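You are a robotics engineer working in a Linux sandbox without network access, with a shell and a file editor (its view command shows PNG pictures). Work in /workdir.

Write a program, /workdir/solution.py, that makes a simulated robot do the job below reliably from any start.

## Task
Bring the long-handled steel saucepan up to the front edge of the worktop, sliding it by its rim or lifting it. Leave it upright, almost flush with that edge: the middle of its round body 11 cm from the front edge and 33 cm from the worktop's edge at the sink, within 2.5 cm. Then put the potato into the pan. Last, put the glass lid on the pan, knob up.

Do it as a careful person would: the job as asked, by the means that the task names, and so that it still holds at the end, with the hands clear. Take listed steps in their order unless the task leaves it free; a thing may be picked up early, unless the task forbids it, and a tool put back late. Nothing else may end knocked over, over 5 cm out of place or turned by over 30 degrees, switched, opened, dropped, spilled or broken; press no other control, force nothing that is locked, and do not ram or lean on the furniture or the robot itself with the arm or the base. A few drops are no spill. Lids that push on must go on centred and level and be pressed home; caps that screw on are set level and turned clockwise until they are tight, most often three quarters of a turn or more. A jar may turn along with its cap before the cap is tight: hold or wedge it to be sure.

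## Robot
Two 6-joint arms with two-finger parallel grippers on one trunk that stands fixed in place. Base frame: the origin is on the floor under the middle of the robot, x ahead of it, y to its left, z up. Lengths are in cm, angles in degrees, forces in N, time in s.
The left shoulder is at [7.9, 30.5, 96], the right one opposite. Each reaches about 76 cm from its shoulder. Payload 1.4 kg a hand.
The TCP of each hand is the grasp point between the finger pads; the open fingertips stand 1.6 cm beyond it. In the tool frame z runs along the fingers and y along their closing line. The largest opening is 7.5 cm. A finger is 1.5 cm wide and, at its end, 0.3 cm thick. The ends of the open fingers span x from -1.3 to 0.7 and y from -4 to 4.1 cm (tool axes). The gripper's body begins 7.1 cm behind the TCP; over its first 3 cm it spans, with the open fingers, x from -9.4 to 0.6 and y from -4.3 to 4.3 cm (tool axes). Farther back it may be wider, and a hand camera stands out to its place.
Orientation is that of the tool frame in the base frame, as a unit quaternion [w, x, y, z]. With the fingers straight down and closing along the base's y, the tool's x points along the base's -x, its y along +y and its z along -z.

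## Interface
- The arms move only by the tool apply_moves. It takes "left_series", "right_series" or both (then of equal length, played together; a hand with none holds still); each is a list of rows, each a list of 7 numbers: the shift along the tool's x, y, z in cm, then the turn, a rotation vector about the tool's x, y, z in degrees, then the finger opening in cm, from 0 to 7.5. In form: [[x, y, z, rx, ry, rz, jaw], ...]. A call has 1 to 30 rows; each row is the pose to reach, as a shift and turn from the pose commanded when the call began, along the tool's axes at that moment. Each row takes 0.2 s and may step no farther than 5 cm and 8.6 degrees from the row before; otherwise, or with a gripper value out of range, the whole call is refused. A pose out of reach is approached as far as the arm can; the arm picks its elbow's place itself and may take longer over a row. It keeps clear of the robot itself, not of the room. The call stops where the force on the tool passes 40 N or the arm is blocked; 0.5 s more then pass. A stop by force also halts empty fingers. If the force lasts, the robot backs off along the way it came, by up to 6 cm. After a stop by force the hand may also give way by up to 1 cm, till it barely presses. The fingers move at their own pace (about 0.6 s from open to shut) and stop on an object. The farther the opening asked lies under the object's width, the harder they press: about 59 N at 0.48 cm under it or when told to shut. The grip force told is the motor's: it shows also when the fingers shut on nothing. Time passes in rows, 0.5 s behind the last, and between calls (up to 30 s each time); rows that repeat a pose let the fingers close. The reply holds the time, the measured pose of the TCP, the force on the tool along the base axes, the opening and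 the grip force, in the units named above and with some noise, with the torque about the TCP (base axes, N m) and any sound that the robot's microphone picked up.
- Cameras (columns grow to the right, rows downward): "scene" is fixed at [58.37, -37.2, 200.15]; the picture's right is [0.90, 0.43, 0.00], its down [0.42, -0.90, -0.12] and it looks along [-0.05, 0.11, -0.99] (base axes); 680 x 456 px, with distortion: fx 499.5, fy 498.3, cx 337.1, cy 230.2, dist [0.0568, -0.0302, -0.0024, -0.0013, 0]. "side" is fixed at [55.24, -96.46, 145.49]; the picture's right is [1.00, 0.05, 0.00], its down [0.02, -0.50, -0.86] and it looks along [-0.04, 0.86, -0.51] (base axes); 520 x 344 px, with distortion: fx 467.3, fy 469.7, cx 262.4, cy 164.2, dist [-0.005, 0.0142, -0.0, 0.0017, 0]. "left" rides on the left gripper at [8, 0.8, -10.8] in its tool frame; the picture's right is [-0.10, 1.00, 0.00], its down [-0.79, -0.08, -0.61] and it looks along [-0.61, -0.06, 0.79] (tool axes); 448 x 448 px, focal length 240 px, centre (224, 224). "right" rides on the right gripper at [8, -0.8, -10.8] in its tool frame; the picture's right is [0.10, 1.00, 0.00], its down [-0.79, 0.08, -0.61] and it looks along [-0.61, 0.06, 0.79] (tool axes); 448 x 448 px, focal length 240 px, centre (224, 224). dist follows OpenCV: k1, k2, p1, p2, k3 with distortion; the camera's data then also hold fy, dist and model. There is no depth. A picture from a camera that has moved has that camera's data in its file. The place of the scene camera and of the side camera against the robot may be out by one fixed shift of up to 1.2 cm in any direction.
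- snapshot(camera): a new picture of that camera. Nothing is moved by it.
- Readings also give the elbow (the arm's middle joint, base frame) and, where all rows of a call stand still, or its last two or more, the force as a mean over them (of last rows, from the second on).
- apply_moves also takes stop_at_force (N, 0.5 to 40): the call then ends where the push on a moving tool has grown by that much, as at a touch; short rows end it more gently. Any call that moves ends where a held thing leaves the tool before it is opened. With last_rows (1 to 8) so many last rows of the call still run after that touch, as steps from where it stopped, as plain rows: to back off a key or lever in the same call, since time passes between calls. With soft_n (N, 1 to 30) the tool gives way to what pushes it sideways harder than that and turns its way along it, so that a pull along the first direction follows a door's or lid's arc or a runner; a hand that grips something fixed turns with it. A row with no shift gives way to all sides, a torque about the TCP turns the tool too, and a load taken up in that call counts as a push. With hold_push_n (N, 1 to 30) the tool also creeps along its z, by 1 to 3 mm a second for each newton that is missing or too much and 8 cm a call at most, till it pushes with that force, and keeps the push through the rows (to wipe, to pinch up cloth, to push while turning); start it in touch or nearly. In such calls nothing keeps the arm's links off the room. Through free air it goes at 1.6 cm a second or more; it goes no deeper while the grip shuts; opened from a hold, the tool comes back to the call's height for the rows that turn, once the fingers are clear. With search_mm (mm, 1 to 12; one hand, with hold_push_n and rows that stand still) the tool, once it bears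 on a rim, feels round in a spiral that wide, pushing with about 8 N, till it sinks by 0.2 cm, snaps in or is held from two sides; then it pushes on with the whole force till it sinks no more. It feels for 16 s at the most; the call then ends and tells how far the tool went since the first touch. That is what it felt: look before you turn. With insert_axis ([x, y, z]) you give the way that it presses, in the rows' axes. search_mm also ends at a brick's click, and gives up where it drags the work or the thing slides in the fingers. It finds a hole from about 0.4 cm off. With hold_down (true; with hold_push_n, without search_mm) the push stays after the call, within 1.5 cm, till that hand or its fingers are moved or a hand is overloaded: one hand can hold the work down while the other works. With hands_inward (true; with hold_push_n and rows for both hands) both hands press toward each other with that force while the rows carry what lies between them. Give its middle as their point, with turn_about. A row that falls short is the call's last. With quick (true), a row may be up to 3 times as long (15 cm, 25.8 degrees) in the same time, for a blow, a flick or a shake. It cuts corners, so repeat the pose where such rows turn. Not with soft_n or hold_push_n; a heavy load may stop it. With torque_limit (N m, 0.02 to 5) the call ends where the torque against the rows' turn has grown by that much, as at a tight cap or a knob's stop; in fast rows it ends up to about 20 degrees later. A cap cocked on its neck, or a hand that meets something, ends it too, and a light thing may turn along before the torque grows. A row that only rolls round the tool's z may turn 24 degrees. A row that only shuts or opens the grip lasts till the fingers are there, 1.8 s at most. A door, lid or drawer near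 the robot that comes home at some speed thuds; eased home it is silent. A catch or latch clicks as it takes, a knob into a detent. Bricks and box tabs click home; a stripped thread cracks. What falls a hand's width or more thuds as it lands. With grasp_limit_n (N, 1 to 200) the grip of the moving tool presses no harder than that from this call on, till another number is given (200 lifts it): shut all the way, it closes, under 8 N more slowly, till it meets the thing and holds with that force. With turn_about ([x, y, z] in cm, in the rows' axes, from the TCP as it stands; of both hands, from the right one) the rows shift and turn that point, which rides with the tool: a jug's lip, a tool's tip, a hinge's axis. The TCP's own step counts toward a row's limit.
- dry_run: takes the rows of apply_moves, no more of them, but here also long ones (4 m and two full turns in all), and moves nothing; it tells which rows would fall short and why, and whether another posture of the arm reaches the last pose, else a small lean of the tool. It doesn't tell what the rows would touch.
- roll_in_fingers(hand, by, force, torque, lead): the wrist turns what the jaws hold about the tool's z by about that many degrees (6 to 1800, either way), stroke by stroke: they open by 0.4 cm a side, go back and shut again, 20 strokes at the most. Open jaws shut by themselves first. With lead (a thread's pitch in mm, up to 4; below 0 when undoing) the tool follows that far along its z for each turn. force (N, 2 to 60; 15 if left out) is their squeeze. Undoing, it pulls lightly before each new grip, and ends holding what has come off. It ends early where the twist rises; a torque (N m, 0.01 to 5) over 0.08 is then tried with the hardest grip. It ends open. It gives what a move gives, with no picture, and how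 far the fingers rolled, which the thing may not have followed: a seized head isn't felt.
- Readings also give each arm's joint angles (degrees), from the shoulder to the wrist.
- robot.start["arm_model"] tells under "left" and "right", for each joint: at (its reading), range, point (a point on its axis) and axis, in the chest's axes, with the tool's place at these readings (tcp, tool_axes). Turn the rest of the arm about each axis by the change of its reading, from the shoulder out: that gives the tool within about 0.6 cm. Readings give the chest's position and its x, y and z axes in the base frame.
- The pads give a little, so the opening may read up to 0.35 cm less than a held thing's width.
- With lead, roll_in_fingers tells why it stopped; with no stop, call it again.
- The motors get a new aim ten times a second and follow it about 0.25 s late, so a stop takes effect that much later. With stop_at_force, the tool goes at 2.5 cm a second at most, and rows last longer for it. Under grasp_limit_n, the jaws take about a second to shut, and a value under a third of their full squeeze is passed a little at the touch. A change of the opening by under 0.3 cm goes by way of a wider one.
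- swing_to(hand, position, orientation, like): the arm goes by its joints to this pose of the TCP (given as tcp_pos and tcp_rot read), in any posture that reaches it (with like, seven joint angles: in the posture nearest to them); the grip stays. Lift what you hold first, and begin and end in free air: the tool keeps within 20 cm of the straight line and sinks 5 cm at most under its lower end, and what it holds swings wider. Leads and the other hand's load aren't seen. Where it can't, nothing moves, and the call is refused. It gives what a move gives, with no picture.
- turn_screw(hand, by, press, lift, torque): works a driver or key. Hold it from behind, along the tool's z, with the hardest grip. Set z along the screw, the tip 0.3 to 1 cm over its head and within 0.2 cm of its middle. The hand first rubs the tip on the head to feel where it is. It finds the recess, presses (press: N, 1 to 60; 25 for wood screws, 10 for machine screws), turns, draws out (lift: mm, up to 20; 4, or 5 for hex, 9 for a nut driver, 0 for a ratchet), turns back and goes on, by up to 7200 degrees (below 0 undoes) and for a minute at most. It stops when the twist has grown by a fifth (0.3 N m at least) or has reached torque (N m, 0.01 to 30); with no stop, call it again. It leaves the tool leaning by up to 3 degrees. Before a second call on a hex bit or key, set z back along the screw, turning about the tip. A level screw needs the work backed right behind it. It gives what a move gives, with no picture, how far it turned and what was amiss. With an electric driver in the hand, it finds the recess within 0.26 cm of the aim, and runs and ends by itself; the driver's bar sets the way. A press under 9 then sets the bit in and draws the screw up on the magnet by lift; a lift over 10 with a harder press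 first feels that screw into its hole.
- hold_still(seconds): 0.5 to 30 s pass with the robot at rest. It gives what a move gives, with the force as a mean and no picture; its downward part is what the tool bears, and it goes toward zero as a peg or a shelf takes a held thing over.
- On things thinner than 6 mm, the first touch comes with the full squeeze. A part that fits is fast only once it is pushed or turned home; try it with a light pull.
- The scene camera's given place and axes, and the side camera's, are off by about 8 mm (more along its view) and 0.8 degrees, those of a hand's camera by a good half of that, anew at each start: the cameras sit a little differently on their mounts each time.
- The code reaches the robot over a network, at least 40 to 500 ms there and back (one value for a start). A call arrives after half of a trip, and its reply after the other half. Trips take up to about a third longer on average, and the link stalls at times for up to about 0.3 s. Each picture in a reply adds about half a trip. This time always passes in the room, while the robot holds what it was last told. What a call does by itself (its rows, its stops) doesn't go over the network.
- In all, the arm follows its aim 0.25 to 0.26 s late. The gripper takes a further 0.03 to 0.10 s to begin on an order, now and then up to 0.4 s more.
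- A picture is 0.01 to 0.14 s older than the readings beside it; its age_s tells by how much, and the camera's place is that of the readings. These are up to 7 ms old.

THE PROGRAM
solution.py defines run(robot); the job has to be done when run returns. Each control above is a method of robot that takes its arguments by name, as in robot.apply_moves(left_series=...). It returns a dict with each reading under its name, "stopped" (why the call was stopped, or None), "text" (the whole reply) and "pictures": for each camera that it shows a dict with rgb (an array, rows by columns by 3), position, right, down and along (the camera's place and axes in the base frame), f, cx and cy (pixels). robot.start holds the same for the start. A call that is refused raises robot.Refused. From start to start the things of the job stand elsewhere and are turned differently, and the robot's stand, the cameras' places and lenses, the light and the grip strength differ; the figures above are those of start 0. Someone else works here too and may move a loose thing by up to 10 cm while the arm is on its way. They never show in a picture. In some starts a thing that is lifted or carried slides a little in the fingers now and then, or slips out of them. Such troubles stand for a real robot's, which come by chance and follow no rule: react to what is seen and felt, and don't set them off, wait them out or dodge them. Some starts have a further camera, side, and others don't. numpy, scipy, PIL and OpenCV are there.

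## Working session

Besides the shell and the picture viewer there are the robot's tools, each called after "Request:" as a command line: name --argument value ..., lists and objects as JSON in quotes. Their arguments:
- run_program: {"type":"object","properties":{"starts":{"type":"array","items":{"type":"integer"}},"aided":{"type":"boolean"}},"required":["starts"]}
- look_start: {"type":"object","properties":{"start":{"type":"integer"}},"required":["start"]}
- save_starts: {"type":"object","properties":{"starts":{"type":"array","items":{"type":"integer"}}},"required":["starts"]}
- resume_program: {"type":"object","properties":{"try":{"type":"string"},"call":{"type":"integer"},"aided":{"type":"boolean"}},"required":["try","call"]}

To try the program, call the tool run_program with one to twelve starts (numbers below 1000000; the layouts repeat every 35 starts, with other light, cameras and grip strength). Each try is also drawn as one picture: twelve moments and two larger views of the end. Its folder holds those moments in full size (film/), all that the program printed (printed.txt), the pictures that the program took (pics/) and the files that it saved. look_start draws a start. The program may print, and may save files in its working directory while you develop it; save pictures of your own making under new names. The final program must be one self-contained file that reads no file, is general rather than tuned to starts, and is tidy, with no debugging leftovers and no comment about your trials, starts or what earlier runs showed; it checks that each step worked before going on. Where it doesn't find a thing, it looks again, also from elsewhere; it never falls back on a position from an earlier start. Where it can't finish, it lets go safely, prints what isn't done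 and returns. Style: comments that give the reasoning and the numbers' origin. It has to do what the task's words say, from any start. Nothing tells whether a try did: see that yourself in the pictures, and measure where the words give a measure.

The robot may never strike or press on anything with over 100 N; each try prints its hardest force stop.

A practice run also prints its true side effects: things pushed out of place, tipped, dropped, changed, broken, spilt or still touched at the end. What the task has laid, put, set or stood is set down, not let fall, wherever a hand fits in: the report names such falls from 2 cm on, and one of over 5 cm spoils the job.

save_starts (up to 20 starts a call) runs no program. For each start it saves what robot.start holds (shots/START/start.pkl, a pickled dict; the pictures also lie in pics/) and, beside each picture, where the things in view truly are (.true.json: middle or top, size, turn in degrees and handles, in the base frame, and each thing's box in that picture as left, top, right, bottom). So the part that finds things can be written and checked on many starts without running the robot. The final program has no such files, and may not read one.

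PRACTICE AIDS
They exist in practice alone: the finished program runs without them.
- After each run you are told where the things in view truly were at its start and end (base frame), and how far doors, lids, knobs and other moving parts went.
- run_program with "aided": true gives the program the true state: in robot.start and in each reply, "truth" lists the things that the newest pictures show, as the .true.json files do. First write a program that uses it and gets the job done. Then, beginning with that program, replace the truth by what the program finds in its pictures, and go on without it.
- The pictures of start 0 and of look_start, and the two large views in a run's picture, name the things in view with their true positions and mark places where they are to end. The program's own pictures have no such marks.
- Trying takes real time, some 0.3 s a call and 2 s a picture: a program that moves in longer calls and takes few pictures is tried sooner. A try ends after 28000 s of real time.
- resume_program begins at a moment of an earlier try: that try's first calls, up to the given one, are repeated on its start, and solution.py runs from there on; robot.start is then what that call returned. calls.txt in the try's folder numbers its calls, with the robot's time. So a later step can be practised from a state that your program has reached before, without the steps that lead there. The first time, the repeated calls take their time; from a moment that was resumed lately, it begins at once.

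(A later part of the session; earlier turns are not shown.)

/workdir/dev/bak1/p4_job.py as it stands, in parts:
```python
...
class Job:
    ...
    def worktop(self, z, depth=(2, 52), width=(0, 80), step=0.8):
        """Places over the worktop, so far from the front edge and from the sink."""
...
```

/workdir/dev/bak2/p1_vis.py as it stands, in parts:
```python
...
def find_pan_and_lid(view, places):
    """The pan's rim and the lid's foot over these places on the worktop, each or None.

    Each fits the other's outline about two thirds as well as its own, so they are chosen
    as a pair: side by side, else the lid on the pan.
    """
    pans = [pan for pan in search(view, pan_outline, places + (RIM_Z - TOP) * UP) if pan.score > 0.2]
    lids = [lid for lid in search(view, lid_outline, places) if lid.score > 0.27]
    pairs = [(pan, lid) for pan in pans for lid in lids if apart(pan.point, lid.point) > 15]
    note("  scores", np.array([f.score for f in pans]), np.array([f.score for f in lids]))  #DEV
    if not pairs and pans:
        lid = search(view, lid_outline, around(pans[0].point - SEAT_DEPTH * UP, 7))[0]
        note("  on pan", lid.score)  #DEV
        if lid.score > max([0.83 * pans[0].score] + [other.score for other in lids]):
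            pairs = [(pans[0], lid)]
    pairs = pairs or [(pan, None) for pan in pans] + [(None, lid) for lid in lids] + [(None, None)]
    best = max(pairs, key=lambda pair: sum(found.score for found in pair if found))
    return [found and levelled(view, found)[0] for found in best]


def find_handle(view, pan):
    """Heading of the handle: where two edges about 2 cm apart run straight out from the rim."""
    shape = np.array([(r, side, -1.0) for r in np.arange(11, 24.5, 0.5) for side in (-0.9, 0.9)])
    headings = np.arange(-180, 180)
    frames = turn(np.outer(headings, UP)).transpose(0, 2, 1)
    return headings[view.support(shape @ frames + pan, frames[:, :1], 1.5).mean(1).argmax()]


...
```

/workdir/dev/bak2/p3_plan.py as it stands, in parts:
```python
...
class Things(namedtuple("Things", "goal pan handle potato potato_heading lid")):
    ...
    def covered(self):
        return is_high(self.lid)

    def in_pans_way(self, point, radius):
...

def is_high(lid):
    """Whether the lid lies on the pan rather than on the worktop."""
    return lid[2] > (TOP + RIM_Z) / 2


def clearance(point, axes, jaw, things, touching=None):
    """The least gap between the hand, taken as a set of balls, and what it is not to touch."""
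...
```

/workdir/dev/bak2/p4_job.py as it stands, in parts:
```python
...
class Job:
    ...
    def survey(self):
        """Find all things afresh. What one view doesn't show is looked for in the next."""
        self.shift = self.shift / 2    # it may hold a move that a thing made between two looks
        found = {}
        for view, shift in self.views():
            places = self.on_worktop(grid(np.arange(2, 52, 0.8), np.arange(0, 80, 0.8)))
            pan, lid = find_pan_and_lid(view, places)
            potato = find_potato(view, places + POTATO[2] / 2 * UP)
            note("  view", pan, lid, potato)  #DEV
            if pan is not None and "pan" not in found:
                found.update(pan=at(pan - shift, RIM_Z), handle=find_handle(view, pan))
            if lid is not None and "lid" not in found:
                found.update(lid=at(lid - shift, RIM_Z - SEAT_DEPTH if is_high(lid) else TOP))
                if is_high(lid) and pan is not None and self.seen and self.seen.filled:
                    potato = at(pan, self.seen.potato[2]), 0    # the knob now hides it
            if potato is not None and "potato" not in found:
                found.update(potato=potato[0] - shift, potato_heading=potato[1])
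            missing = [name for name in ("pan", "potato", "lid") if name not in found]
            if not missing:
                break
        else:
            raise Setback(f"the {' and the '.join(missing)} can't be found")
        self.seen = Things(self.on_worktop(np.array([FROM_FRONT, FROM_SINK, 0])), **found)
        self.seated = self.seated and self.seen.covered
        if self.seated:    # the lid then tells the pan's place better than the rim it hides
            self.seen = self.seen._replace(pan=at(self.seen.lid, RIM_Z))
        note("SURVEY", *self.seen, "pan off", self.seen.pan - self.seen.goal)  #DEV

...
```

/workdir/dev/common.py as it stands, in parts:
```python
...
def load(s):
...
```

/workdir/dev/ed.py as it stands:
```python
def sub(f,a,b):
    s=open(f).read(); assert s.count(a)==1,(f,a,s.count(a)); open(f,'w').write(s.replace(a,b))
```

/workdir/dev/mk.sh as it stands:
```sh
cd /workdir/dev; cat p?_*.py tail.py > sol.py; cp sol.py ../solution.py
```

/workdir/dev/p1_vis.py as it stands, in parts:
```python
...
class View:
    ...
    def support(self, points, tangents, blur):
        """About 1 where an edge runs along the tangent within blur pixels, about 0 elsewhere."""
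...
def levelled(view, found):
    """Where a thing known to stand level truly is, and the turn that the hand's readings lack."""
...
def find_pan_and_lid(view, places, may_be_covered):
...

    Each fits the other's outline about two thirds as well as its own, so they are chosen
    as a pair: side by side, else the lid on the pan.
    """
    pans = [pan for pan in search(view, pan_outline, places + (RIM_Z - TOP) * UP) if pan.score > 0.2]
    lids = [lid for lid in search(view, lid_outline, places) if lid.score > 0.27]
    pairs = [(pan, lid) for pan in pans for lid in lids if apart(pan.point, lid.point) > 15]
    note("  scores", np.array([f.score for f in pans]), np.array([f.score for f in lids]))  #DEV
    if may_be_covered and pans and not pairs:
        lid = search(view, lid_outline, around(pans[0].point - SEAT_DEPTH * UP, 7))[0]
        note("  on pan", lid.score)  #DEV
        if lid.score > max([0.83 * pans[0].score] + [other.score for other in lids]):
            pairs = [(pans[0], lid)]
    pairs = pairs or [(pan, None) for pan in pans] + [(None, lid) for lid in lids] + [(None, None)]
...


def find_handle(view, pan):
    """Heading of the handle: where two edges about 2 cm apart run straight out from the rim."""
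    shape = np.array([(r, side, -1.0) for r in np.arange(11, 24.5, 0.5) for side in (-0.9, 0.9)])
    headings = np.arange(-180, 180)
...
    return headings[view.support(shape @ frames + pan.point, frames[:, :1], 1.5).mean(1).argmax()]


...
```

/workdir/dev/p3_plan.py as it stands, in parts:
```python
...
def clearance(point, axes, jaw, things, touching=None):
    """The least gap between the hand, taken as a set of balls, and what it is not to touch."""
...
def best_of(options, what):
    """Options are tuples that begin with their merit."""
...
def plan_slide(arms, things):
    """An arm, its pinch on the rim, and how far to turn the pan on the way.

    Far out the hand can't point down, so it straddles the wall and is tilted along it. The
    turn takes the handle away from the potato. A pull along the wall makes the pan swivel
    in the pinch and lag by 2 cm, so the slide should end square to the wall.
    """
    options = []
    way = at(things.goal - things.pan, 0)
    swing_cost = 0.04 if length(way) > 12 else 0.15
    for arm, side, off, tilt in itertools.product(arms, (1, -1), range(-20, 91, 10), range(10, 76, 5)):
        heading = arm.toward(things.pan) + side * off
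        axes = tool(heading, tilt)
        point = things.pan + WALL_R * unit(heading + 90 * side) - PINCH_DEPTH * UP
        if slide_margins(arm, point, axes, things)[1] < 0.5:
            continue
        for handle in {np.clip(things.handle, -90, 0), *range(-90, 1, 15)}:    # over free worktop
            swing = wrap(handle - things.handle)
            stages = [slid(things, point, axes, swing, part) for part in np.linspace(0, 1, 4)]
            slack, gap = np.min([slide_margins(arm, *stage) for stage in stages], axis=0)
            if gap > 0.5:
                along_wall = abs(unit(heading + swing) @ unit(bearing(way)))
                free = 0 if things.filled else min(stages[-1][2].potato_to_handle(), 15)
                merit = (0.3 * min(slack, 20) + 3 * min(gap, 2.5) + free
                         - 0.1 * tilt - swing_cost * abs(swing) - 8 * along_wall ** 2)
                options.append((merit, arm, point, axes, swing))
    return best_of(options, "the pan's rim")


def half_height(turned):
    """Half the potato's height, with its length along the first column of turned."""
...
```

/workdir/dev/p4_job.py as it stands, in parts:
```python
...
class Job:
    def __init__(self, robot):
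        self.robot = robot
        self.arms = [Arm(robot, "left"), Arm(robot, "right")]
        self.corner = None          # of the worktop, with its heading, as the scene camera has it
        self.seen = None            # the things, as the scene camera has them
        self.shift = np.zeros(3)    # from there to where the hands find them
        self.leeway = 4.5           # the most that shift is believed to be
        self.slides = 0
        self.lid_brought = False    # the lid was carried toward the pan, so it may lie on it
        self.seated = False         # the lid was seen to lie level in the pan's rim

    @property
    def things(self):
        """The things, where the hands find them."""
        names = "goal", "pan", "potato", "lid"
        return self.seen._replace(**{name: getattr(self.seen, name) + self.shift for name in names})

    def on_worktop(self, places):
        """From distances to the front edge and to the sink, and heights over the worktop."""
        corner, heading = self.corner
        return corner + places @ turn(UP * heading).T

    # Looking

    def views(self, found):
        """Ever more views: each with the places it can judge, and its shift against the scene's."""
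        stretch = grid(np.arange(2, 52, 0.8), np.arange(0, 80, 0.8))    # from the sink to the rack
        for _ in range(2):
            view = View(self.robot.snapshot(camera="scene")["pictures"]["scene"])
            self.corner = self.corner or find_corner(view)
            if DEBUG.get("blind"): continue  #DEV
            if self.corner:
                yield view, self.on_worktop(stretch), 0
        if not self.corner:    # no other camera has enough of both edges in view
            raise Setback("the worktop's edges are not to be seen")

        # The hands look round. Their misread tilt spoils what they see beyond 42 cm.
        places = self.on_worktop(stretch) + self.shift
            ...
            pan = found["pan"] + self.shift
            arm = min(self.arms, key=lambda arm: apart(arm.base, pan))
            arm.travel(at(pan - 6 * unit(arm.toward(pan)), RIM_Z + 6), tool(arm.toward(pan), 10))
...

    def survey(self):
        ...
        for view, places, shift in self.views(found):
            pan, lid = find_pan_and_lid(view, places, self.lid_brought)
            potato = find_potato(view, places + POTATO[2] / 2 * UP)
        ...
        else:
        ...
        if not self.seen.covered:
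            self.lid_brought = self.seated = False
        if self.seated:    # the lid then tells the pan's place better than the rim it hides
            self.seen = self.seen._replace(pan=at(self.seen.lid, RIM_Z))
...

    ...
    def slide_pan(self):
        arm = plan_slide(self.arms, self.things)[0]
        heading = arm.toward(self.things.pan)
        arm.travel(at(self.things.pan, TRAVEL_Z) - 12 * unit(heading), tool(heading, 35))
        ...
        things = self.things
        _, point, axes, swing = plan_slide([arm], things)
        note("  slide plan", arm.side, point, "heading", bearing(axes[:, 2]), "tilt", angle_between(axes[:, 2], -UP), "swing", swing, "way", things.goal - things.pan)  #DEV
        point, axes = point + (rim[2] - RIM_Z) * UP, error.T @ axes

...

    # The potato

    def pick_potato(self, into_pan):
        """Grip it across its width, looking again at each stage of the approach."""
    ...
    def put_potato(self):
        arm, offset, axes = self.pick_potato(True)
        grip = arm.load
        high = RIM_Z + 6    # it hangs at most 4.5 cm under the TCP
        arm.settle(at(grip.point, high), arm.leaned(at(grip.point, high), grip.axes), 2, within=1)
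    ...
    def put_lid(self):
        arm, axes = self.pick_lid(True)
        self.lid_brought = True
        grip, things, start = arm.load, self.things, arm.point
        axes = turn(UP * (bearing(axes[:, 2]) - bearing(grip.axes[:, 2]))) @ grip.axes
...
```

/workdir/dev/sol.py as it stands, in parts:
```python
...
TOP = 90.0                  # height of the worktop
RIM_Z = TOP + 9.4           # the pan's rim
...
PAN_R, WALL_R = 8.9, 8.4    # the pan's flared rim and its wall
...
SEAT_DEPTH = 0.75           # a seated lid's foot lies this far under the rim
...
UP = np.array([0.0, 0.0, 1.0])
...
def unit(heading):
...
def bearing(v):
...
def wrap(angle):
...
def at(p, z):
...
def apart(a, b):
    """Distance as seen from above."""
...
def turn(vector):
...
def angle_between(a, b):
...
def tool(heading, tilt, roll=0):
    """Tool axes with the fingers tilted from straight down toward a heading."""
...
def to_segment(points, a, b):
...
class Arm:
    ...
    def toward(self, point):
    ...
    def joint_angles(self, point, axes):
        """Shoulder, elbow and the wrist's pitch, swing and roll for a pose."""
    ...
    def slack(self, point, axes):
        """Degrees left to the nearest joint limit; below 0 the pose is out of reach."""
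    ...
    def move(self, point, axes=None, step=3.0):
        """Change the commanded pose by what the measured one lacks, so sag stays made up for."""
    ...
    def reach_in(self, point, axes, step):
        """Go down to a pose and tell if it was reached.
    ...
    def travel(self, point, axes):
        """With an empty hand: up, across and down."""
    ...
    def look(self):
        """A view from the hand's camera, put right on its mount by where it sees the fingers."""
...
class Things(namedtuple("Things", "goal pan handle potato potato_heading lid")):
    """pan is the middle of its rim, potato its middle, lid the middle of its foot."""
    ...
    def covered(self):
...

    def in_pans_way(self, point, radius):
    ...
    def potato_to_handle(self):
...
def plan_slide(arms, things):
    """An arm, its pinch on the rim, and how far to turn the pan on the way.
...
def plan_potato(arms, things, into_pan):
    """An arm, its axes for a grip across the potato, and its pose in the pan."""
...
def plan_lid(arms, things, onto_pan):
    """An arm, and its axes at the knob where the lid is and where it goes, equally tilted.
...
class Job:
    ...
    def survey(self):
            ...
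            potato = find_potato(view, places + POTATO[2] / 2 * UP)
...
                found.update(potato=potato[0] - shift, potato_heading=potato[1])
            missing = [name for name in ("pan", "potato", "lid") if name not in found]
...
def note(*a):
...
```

```bash
cd /workdir/dev; python3 - <<'E'
from ed import sub
sub('p1_vis.py','''    """The pan's rim and the lid's foot over these places on the worktop, each or None.''','''    """Fits of the pan and the lid over these places on the worktop, each or None.''')
sub('p1_vis.py','''    best = max(pairs, key=lambda pair: sum(found.score for found in pair if found))
    return [found and levelled(view, found)[0] for found in best]
''','''    return max(pairs, key=lambda pair: sum(found.score for found in pair if found))
''')
sub('p1_vis.py','''    frames = turn(np.outer(headings, UP)).transpose(0, 2, 1)
    return headings[view.support(shape @ frames + pan, frames''','''    frames = (pan.axes @ turn(np.outer(headings, UP))).transpose(0, 2, 1)
    return headings[view.support(shape @ frames + pan.point, frames''')
sub('p4_job.py','''            note("  view", pan, lid, potato)  #DEV
            if pan is not None and "pan" not in found:
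                found.update(pan=at(pan - shift, RIM_Z), handle=find_handle(view, pan))
            if lid is not None and "lid" not in found:
                found.update(lid=at(lid - shift, RIM_Z - SEAT_DEPTH if is_high(lid) else TOP))
                if is_high(lid):    # the potato was seen in the pan, and the knob now hides it
                    potato = at(pan, self.seen.potato[2]), 0
            if potato is not None and "potato" not in found:
''','''            note("  view", pan and (levelled(view, pan)[0], round(pan.score, 2)), lid and (levelled(view, lid)[0], round(lid.score, 2)), potato)  #DEV
            if pan and "pan" not in found:
                found.update(pan=at(levelled(view, pan)[0] - shift, RIM_Z), handle=find_handle(view, pan))
            if lid and "lid" not in found:
                foot = levelled(view, lid)[0] - shift
                found["lid"] = at(foot, TOP)
                if pan and apart(lid.point, pan.point) < PAN_R + 3:
                    # It lies on the pan. The potato was seen in there; now the knob hides it.
                    found.update(lid=at(foot, RIM_Z - SEAT_DEPTH), potato_heading=0,
                                 potato=at(found["pan"], self.seen.potato[2]))
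            if potato and "potato" not in found:
''')
sub('p3_plan.py','''        return is_high(self.lid)
''','''        return self.lid[2] > (TOP + RIM_Z) / 2
''')
sub('p3_plan.py','''def is_high(lid):
    """Whether the lid lies on the pan rather than on the worktop."""
    return lid[2] > (TOP + RIM_Z) / 2


''','')
E
sh mk.sh; grep -n is_high sol.py; python3 -c "import sol"; echo 'DEBUG["blind"]=True' >> ../solution.py
```

```text
(no output)
```

Request:
run_program --starts '[140,143,154,147]' --aided true

```text
start 140: the program ran to its end; ended at 287 s after 175 calls; force stops 0; side effects: none; picture: runs/016_start140/film.png
truly, at the start (base frame, cm): saucepan middle [72.0, -34.1, 94.9], turned -90.0 degrees; long worktop top [47.0, 22.0, 90.0], turned -90.0 degrees; potato middle [45.2, -45.6, 92.6], turned -173.0 degrees; saucepan lid middle [50.0, 3.0, 92.9], turned -90.0 degrees; dishwasher program dial middle [34.5, -15.7, 79.7], turned to 0.0 degrees (shut 0.0, open 240.0); cutlery drawer middle [53.2, 40.5, 72.7], slid to 0.0 (shut 0.0, open 46.0); bottle brush middle [63.5, 10.0, 93.2], turned -92.0 degrees
truly, at the end (base frame, cm): saucepan middle [48.8, -23.6, 94.9], turned -34.0 degrees; long worktop top [47.0, 22.0, 90.0], turned -90.0 degrees; potato middle [42.2, -18.6, 93.1], turned -157.0 degrees; saucepan lid middle [41.9, -18.7, 101.6], turned -114.0 degrees
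truly, parts that move: dishwasher program dial turns from 0 (shut) to 240 (open) degrees: 0 at the start, 0 to 0 on the way, 0 at the end; cutlery drawer slides from 0 (shut) to 460 (open) mm: 0 at the start, 0 to 0 on the way, 0 at the end; dishwasher power button slides from 0 (shut) to 2 (open) mm: -0 at the start, -0 to -0 on the way, -0 at the end; dishwasher start button slides from 0 (shut) to 2 (open) mm: -0 at the start, -0 to -0 on the way, -0 at the end
Done: the pan stands at the front edge, with the potato in it and the lid on.

start 143: the program ran to its end; ended at 1275 s after 669 calls; force stops 0; side effects: none; picture: runs/016_start143/film.png
truly, at the start (base frame, cm): saucepan middle [71.5, -26.6, 94.9], turned -90.0 degrees; long worktop top [52.0, 32.0, 90.0], turned -90.0 degrees; potato middle [47.0, -38.9, 92.6], turned 122.0 degrees; saucepan lid middle [53.7, 21.6, 92.9], turned -86.0 degrees; dishwasher start button middle [40.4, -33.5, 79.1], slid to -0.0 (shut 0.0, open 0.2); dishwasher program dial middle [39.5, -5.7, 79.7], turned to 0.0 degrees (shut 0.0, open 240.0); dishwasher power button middle [40.4, 0.0, 79.1], slid to -0.0 (shut 0.0, open 0.2); cutlery drawer middle [58.2, 50.5, 72.7], slid to 0.0 (shut 0.0, open 46.0); bottle brush middle [68.5, 20.0, 93.2], turned -92.0 degrees
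truly, at the end (base frame, cm): saucepan middle [78.5, -25.9, 94.9], turned -88.0 degrees; long worktop top [52.0, 32.0, 90.0], turned -90.0 degrees; potato middle [47.0, -38.9, 92.6], turned 122.0 degrees; saucepan lid middle [53.6, 21.8, 92.9], turned -86.0 degrees
truly, parts that move: dishwasher start button slides from 0 (shut) to 2 (open) mm: -0 at the start, -0 to -0 on the way, -0 at the end; dishwasher program dial turns from 0 (shut) to 240 (open) degrees: 0 at the start, 0 to 0 on the way, 0 at the end; dishwasher power button slides from 0 (shut) to 2 (open) mm: -0 at the start, -0 to -0 on the way, -0 at the end; cutlery drawer slides from 0 (shut) to 460 (open) mm: 0 at the start, 0 to 0 on the way, 0 at the end
Looking again: the pan has been moved
Looking again: the pan has been moved
Looking again: neither arm reaches the pan's rim
Looking again: neither arm reaches the pan's rim
Looking again: neither arm reaches the pan's rim
Looking again: neither arm reaches the pan's rim
Looking again: the pan can't be found
Looking again: neither arm reaches the lid's knob
Looking again: neither arm reaches the pan's rim
Looking again: neither arm reaches the pan's rim
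Looking again: neither arm reaches the pan's rim
Looking again: neither arm reaches the pan's rim
Looking again: neither arm reaches the pan's rim
Looking again: the pan has been moved
Not done: the pan is not at the front edge; the potato is not in the pan; the lid is not on the pan

start 154: the program ran to its end; ended at 230 s after 124 calls; force stops 0; side effects: none; picture: runs/016_start154/film.png
truly, at the start (base frame, cm): saucepan middle [65.6, 9.3, 94.9], turned -90.0 degrees; long worktop top [42.0, 67.0, 90.0], turned -90.0 degrees; potato middle [48.0, -1.0, 92.6], turned 171.0 degrees; saucepan lid middle [45.0, 48.0, 92.9], turned -90.0 degrees; colander tray middle [55.5, -45.5, 85.2], turned -90.0 degrees; dishwasher power button middle [30.4, 35.1, 79.1], slid to -0.0 (shut 0.0, open 0.2); dishwasher program dial middle [29.5, 29.3, 79.7], turned to 0.0 degrees (shut 0.0, open 240.0); waste cover middle [62.2, -44.2, 67.6], turned -90.0 degrees; bottle brush middle [58.5, 55.0, 93.2], turned -92.0 degrees; dish brush middle [65.5, 52.0, 92.0], turned -86.0 degrees
truly, at the end (base frame, cm): saucepan middle [47.8, 20.4, 94.9], turned -26.0 degrees; long worktop top [42.0, 67.0, 90.0], turned -90.0 degrees; potato middle [40.2, 24.0, 93.1], turned 174.0 degrees; saucepan lid middle [40.4, 24.0, 101.6], turned -126.0 degrees; bottle brush middle [58.5, 55.0, 93.2], turned -92.0 degrees; colander tray middle [55.5, -45.5, 85.2], turned -90.0 degrees
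truly, parts that move: dishwasher power button slides from 0 (shut) to 2 (open) mm: -0 at the start, -0 to -0 on the way, -0 at the end; dishwasher program dial turns from 0 (shut) to 240 (open) degrees: 0 at the start, 0 to 0 on the way, 0 at the end; tap spout turns from 0 (shut) to 50 (open) degrees: 0 at the start, 0 to 0 on the way, 0 at the end; dishwasher start button slides from 0 (shut) to 2 (open) mm: -0 at the start, -0 to -0 on the way, -0 at the end; cutlery drawer slides from 0 (shut) to 460 (open) mm: 0 at the start, 0 to 0 on the way, 0 at the end
Done: the pan stands at the front edge, with the potato in it and the lid on.

start 147: the program ran to its end; ended at 360 s after 176 calls; force stops 0; side effects: none; picture: runs/016_start147/film.png
truly, at the start (base frame, cm): saucepan middle [69.5, -24.7, 94.9], turned -90.0 degrees; long worktop top [47.0, 37.0, 90.0], turned -90.0 degrees; potato middle [54.5, -30.6, 92.6], turned 101.0 degrees; saucepan lid middle [49.3, 8.4, 92.9], turned -91.0 degrees; dishwasher start button middle [35.4, -28.5, 79.1], slid to -0.0 (shut 0.0, open 0.2); cutlery drawer middle [53.2, 55.5, 72.7], slid to 0.0 (shut 0.0, open 46.0); bottle brush middle [63.5, 25.0, 93.2], turned -92.0 degrees; dishwasher program dial middle [34.5, -0.7, 79.7], turned to 0.0 degrees (shut 0.0, open 240.0)
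truly, at the end (base frame, cm): saucepan middle [50.9, -9.5, 94.9], turned -22.0 degrees; long worktop top [47.0, 37.0, 90.0], turned -90.0 degrees; potato middle [54.5, -30.6, 92.6], turned 101.0 degrees; saucepan lid middle [43.2, -6.5, 101.6], turned -104.0 degrees
truly, parts that move: dishwasher start button slides from 0 (shut) to 2 (open) mm: -0 at the start, -0 to -0 on the way, -0 at the end; cutlery drawer slides from 0 (shut) to 460 (open) mm: 0 at the start, 0 to 0 on the way, 0 at the end; dishwasher program dial turns from 0 (shut) to 240 (open) degrees: 0 at the start, 0 to 0 on the way, 0 at the end; dishwasher power button slides from 0 (shut) to 2 (open) mm: -0 at the start, -0 to -0 on the way, -0 at the end; tap spout turns from 0 (shut) to 50 (open) degrees: 0 at the start, 0 to 0 on the way, 0 at the end
Looking again: the lid has been moved
Done: the pan stands at the front edge, with the potato in it and the lid on.
```

```bash
cd /workdir/dev; sh mk.sh; grep -E "view|SURVEY|STEP|SETB|^#.*(left|right)" /workdir/runs/016_start147/notes.txt | awk '/STEP slide_pan/{f=1} f{print} /STEP put_lid/{exit}' | awk '/^#/{printf "%s %s ",$1,$2;next}1' | cut -c1-190; echo; grep -E "SURVEY|SETB" /workdir/runs/016_start143/notes.txt | cut -c1-62 | paste - - | head -9
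cat > u6.py <<'E'
from common import *
import sol as S, json, glob, sys
from multiprocessing import Pool
W=pickle.load(open('goals.pkl','rb'))
class R: pass
def one(n):
    r=R(); r.start=pickle.load(open(f'/workdir/shots/{n}/start.pkl','rb')); arms=[S.Arm(r,'left'),S.Arm(r,'right')]
    T={}
    for g in glob.glob(f'/workdir/shots/{n}/pics/*.true.json'):
        j=json.load(open(g))
        for t in (j if isinstance(j,list) else j.get('things',j.get('truth'))): T[t['name']]=t
    pan=S.at(np.array(T['saucepan']['centre'])-8.3*S.unit(T['saucepan']['yaw']),S.RIM_Z); out=[]
    for d in (0,3,5,7,10):
        p=pan+[d,0,0]
        th=S.Things(W[n],p,-90,np.array(T['potato']['centre']),0,S.at(T['saucepan lid']['centre'],S.TOP))
        dist=min(S.apart(a.base,p) for a in arms)
        try: a,pt,ax,sw=S.plan_slide(arms,th); out.append('%.0f:t%d/%d'%(dist,S.angle_between(ax[:,2],-S.UP)+.5,abs(S.wrap(S.bearing(ax[:,2])-a.toward(p)))+.5))
        except S.Setback: out.append('%.0f:--'%dist)
    return n,out
with Pool(2) as p:
    for n,o in p.imap(one,[0,1,3,4,8,11,18,21,26,33]): print(n,*o)
E
python3 u6.py
```

```text
STEP slide_pan
#101 right #105 right #120 left   view (([44.71, -5.39, 98.85]), (0.46)) (([48.48, 16.55, 89.92]), (0.5)) (([39.9 , -7.86, 92.65]), (76.09707215142596))
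SURVEY [44.2  -5.01 90.  ] [44.87 -3.99 99.4 ] -16 [40.06 -6.46 92.65] 76.10 [48.64 17.94 90.  ] pan off [0.67 1.02 9.4 ]
STEP put_lid

SURVEY [51.35 -8.4  90.  ] [ 65.34 -20.44  99.4 ] -64 [ 48.47 	SETBACK the pan has been moved
SURVEY [51.35 -8.4  90.  ] [ 70.81 -19.45  99.4 ] -58 [ 48.48 	SETBACK the pan has been moved
SURVEY [51.35 -8.4  90.  ] [ 78.66 -18.13  99.4 ] -68 [ 48.51 	SETBACK neither arm reaches the pan's rim
SURVEY [51.35 -8.4  90.  ] [ 76.66 -17.58  99.4 ] 27 [ 48.55 -	SETBACK neither arm reaches the pan's rim
SURVEY [51.35 -8.4  90.  ] [ 77.01 -18.74  99.4 ] -68 [ 47.07 	SETBACK neither arm reaches the pan's rim
SURVEY [51.35 -8.4  90.  ] [51.09 20.73 99.4 ] 59 [ 47.74 -41.	SURVEY [51.35 -8.4  90.  ] [ 77.   -17.72  99.4 ] -68 [ 46.68 
SETBACK neither arm reaches the pan's rim	SETBACK the pan can't be found
SURVEY [51.35 -8.4  90.  ] [49.59 20.86 99.4 ] 59 [ 47.63 -40.	SETBACK neither arm reaches the lid's knob
SURVEY [51.35 -8.4  90.  ] [ 78.44 -18.14  99.4 ] -69 [ 48.05 	SETBACK neither arm reaches the pan's rim
0 66:t60/30 69:t65/30 71:t70/30 73:-- 76:--
1 61:t50/10 64:t55/20 66:t60/20 68:t65/20 71:t70/20
3 67:t60/30 70:t65/30 71:t70/30 73:-- 76:--
4 67:t60/30 70:t70/20 72:t70/30 74:-- 77:--
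8 71:t70/20 74:-- 76:-- 78:-- 80:--
11 65:t55/30 68:t65/20 70:t70/20 72:t70/30 75:--
18 68:t65/20 71:t70/20 73:-- 75:-- 78:--
21 68:t65/20 71:t70/20 73:-- 75:-- 78:--
26 65:t55/30 68:t65/20 70:t70/20 72:t70/30 75:--
33 65:t55/30 68:t65/20 70:t70/20 72:t70/30 75:--
```

```bash
cd /workdir/dev; cat > u7.py <<'E'
from common import *
import sol as S
class R: pass
r=R(); r.start=pickle.load(open('/workdir/shots/0/start.pkl','rb')); a=S.Arm(r,'right')
print(a.base,a.shoulder_out,a.links,a.wrist); print(a.limits)
for t in (30,40,45,50,55,60,65,70,75,80,90):
    o=[]
    for el in (25,15,8,1):
        best=max(d for d in np.arange(40,85,.1) if a.joint_angles(S.at(a.base+[d,0,0],98),S.tool(0,t))[1]>el); o.append(round(best,1))
    print(t,[float(x) for x in o],a.joint_angles(S.at(a.base+[o[0],0,0],98),S.tool(0,t)))
E
python3 u7.py; grep -h "slide plan" /workdir/runs/013_start148/notes.txt /workdir/runs/011_start113/notes.txt; grep -A8 "slide plan" /workdir/runs/013_start148/notes.txt | cut -c1-150
```

```text
[  6.01 -30.    95.99] 2.001449474755733 [26.4  25.23  7.4 ] [ -4.4   -0.01 -16.63]
[[ -88.02  117.98]
 [  20.    161.24]
 [ -74.22  101.78]
 [ -88.     88.  ]
 [-118.    118.  ]]
30 [53.9, 54.8, 55.2, 55.3] [47.73 25.52 76.75  0.    0.01]
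40 [58.7, 59.6, 60.0, 60.1] [49.83 25.89 64.28  0.    0.  ]
45 [61.1, 62.0, 62.3, 62.5] [51.38 25.69 57.92  0.    0.  ]
50 [63.4, 64.3, 64.6, 64.8] [52.97 25.75 51.28  0.    0.  ]
55 [65.6, 66.5, 66.8, 67.0] [54.73 25.79 44.48  0.01  0.  ]
60 [67.7, 68.5, 68.9, 69.0] [56.78 25.53 37.69  0.01  0.  ]
65 [69.6, 70.4, 70.8, 70.9] [58.75 25.65 30.6   0.01  0.  ]
70 [71.3, 72.2, 72.5, 72.6] [60.76 25.9  23.34  0.01  0.  ]
75 [72.9, 73.7, 74.0, 74.1] [63.4  25.1  16.5   0.01  0.  ]
80 [74.1, 74.9, 75.3, 75.4] [65.25 25.98  8.78  0.01  0.  ]
90 [76.0, 76.8, 77.1, 77.2] [70.34 25.28 -5.62  0.01 -0.  ]
  slide plan right [67.7   0.04 98.  ] heading 39.35 tilt 70.00 swing 45 way [-23.54  11.59  -9.4 ]
  slide plan right [67.78  0.19 98.  ] heading 39.46 tilt 70.00 swing 45 way [-24.2   11.06  -9.4 ]
  slide plan right [67.7   0.04 98.  ] heading 39.35 tilt 70.00 swing 45 way [-23.54  11.59  -9.4 ]
    r to [ 64.83  -2.38 109.  ] err [-0.28 -0.15  0.17] [-0.1   0.28 -0.31] lag [-0.31  0.89 -0.9 ] F [2.2, -0.6, 2.0] w 5.48  
    r to [ 64.83  -2.38 108.45] err [0.06 0.06 0.46] [-0.1  -0.47  0.1 ] lag [-0.37  0.83 -1.36] F [0.3, 0.0, 1.1] w 5.48  
#13 right t 21.10 pan [72.8 -6.3 94.9] y-90 t0 pot [ 52.9 -21.7  92.6] y175 t0 lid [55.  28.  92.9] y-90 t0
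  locate pan_outline [72.64 -6.06 98.77] [ 1.23  1.84 -0.01] [0.31 0.27 0.28] guess [72.78 -6.23 98.79]
    r to [67.7   0.04 97.69] err [ 0.33 -0.09  0.  ] [-0.14 -0.03  0.77] lag [-0.7   0.92 -1.37] F [-14.5, -6.1, -1.5] w 5.48  
    r to [67.7   0.04 97.69] err [0.48 0.08 0.15] [ 0.45 -0.89  0.35] lag [-1.18  0.83 -1.52] F [7.9, 3.8, 2.9] w 5.48  
    r to [67.7   0.04 97.69] err [0.39 0.04 0.21] [ 0.36 -1.11 -0.06] lag [-1.57  0.79 -1.73] F [14.1, 4.4, 1.8] w 5.48  
    grip 1.16 25.80 [68.06  0.03 98.03]
```

```bash
cd /workdir/dev; cat > u8.py <<'E'
from common import *
import sol as S, json, glob, sys
from multiprocessing import Pool
W=pickle.load(open('goals.pkl','rb'))
class R: pass
def load(n):
    r=R(); r.start=pickle.load(open(f'/workdir/shots/{n}/start.pkl','rb')); arms=[S.Arm(r,'left'),S.Arm(r,'right')]; T={}
    for g in glob.glob(f'/workdir/shots/{n}/pics/*.true.json'):
        j=json.load(open(g))
        for t in (j if isinstance(j,list) else j.get('things',j.get('truth'))): T[t['name']]=t
    pan=S.at(np.array(T['saucepan']['centre'])-8.3*S.unit(T['saucepan']['yaw']),S.RIM_Z)
    th=S.Things(W[n],pan,-90,np.array(T['potato']['centre']),T['potato']['yaw'],S.at(T['saucepan lid']['centre'],S.TOP))
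    if th.in_pans_way(th.lid,10): th=th._replace(lid=th.lid+[0,8,0])
    return arms,th
def valid(t):
    g=t.goal
    return (S.apart(t.pan,t.lid)>18.2 and S.apart(t.pan,t.potato)>12.5 and S.apart(t.lid,t.potato)>13.5 and min(t.pan[0]-6,t.lid[0]-6,t.potato[0]-3)>g[0]-11
      and S.to_segment(t.lid[:2],g[:2]+[19.5,17],g[:2]+[19.5,45])>10.5 and not (t.potato[1]<g[1]-31 and t.potato[0]>g[0]-5))
def one(n):
    arms,th=load(n); rng=np.random.default_rng(n); there=th._replace(pan=S.at(th.goal,S.RIM_Z),handle=-45); out=[]
    for kind,base,name,cnt in (('pan0',th,'pan',3),('pan1',there,'pan',3),('pot',there,'potato',8),('lid',there,'lid',8)):
        if len(sys.argv)>1 and kind not in sys.argv: continue
        k=0
        while k<cnt:
            t=base._replace(**{name:getattr(base,name)+rng.uniform(5,10)*S.unit(rng.uniform(0,360))})
            if not valid(t): continue
            k+=1; x=''
            try:
                if name=='pan': S.plan_slide(arms,t)
                elif name=='potato': S.plan_potato(arms,t,True)
                else: x=round(S.angle_between(S.plan_lid(arms,t,True)[1][:,2],-S.UP))
                ok=True
            except S.Setback: ok=False
            p=getattr(t,name); out.append((kind,ok,n,(p-t.goal)[:2].round(),round(min(S.apart(a.base,p) for a in arms)),round(t.potato_to_handle()),x))
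    return out
if __name__=='__main__':
    with Pool(2) as p: A=sum(p.map(one,range(35),1),[])
    for k in ('pan0','pan1','pot','lid'):
        a=[x for x in A if x[0]==k]; print(k,len(a),'fail',sum(not x[1] for x in a)); print('  ','; '.join(' '.join(map(str,x[2:6])) for x in a if not x[1]))
    print([x[2:] for x in A if x[6] and x[6]>52])
E
time python3 u8.py
```

```text
pan0 105 fail 8
   0 [ 36. -11.] 74 35; 4 [32.  2.] 75 25; 8 [ 30. -12.] 77 27; 11 [27. -5.] 73 27; 16 [ 32. -11.] 73 32; 18 [30. -2.] 74 27; 21 [27. -4.] 76 27; 21 [28. -9.] 75 28
pan1 105 fail 0
   
pot 280 fail 0
   
lid 280 fail 0
   
[]
real	4m21.706s
user	8m28.087s
sys	0m0.274s
```

```bash
cd /workdir/dev; python3 - <<'E'
from ed import sub
sub('p3_plan.py','''    return best_of(options, "the pan's rim")


def half_height''','''    return options and best_of(options, "the pan's rim")


def plan_draw(arm, things):
    """A pose with the half-open fingers laid over the pan's near rim, and a pull from there.

    The steeper they lie, the better they hook; they cross the rim 3 cm from their tips.
    """
    options = []
    for off, tilt in itertools.product(range(-20, 21, 10), range(50, 81, 2)):
        heading = arm.toward(things.pan) + off
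        axes, pull = tool(heading, tilt), -7 * unit(heading)
        point = things.pan - WALL_R * unit(heading) - axes @ [0.65, 0, -1.4]
        gap = min(clearance(point + way, axes, 4, things._replace(pan=things.pan + way), "pan")
                  for way in (0, pull))
        if arm.slack(point, axes) > -3 and gap > 0:
            options.append((min(gap, 2) - 0.2 * tilt - 0.02 * abs(off), point, axes, pull))
    return best_of(options, "the pan's rim")


def half_height''')
sub('p3_plan.py','''    """An arm, its pinch on the rim, and how far to turn the pan on the way.
''','''    """An arm, its pinch on the rim and the pan's turn on the way; empty if it is too far off.
''')
sub('p4_job.py','''        arm = plan_slide(self.arms, self.things)[0]
''','''        plan = plan_slide(self.arms, self.things)
        arm = plan[0] if plan else self.arm_nearest(self.things.pan)
''')
sub('p4_job.py','''        _, point, axes, swing = plan_slide([arm], things)
''','''        plan = plan_slide([arm], things)
        if not plan:
            self.draw_pan(arm, rim, error)
            return
        _, point, axes, swing = plan
''')
sub('p4_job.py','''    # The potato

''','''    def draw_pan(self, arm, rim, error):
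        """Bring a pan that is too far off to pinch a little nearer, by its near rim."""
        point, axes, pull = plan_draw(arm, self.things)
        note("  draw plan", arm.side, point, "heading", bearing(axes[:, 2]), "tilt", angle_between(axes[:, 2], -UP))  #DEV
        point = point + (rim[2] - RIM_Z) * UP
        arm.jaw = 4
        arm.travel(point + 3 * UP, axes)
        arm.reach_in(point - 0.3 * UP, axes, 1)    # so that the fingers bear lightly on it
        arm.look()  #DEV
        arm.move(arm.point + pull, axes, 0.7)
        arm.look()  #DEV
        arm.move(arm.point + 3 * UP, axes, 1)

    # The potato

''')
sub('p4_job.py','def draw_pan(self, arm, rim, error):','def draw_pan(self, arm, rim):')
sub('p4_job.py','self.draw_pan(arm, rim, error)','self.draw_pan(arm, rim)')
sub('p4_job.py','arm = min(self.arms, key=lambda arm: apart(arm.base, pan))','arm = self.arm_nearest(pan)')
sub('p4_job.py','''    # Looking
''','''    def arm_nearest(self, point):
        return min(self.arms, key=lambda arm: apart(arm.base, point))

    # Looking
''')
sub('p4_job.py','''        self.lid_brought = False    # the lid was carried toward the pan, so it may lie on it
''','''        self.brought = set()        # what was carried toward the pan, and so may be in or on it
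''')
sub('p4_job.py','find_pan_and_lid(view, places, self.lid_brought)','find_pan_and_lid(view, places, "lid" in self.brought)')
sub('p4_job.py','''            if potato and "potato" not in found:
                found.update(potato=potato[0] - shift, potato_heading=potato[1])
''','''            if potato and "potato" not in found:
                found.update(potato=potato[0] - shift, potato_heading=potato[1])
            if "potato" not in self.brought and "potato" in found and "pan" in found:
                if apart(found["potato"], found["pan"]) < PAN_R:
                    del found["potato"]    # the steel mirrors the wooden floor
''')
sub('p4_job.py','''            self.lid_brought = self.seated = False
''','''            self.seated = False
            self.brought = {"potato"} if self.seen.filled else set()
''')
sub('p4_job.py','''        self.lid_brought = True
''','''        self.brought.add("lid")
''')
sub('p4_job.py','''        arm, offset, axes = self.pick_potato(True)
''','''        arm, offset, axes = self.pick_potato(True)
        self.brought.add("potato")
''')
E
sh mk.sh; python3 -c "import sol"; python3 pv.py 1 560 016_start147:120
cat > u9.py <<'E'
from u8 import *
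for n in (0,4,8,21):
    arms,th=load(n); a=min(arms,key=lambda a:S.apart(a.base,th.pan)); o=[]
    for d in (72,74,76,78,80):
        t=th._replace(pan=S.at(a.base+d*S.unit(a.toward(th.pan)),S.RIM_Z))
        try: p,ax,pull=S.plan_draw(a,t); o.append('%d:t%.0f g%.1f'%(d,S.angle_between(ax[:,2],-S.UP),S.clearance(p,ax,4,t,'pan')))
        except S.Setback: o.append('%d:--'%d)
    print(n,*o)
E
python3 u9.py
```

```text
0 72:t54 g3.9 74:t58 g3.9 76:t64 g3.9 78:t70 g3.2 80:t76 g1.9
4 72:t54 g3.9 74:t58 g3.9 76:t64 g3.9 78:t70 g3.2 80:t76 g1.9
8 72:t54 g3.9 74:t58 g3.9 76:t64 g3.9 78:t70 g3.2 80:t76 g1.9
21 72:t54 g3.9 74:t58 g3.9 76:t64 g3.9 78:t70 g3.2 80:t76 g1.9
```

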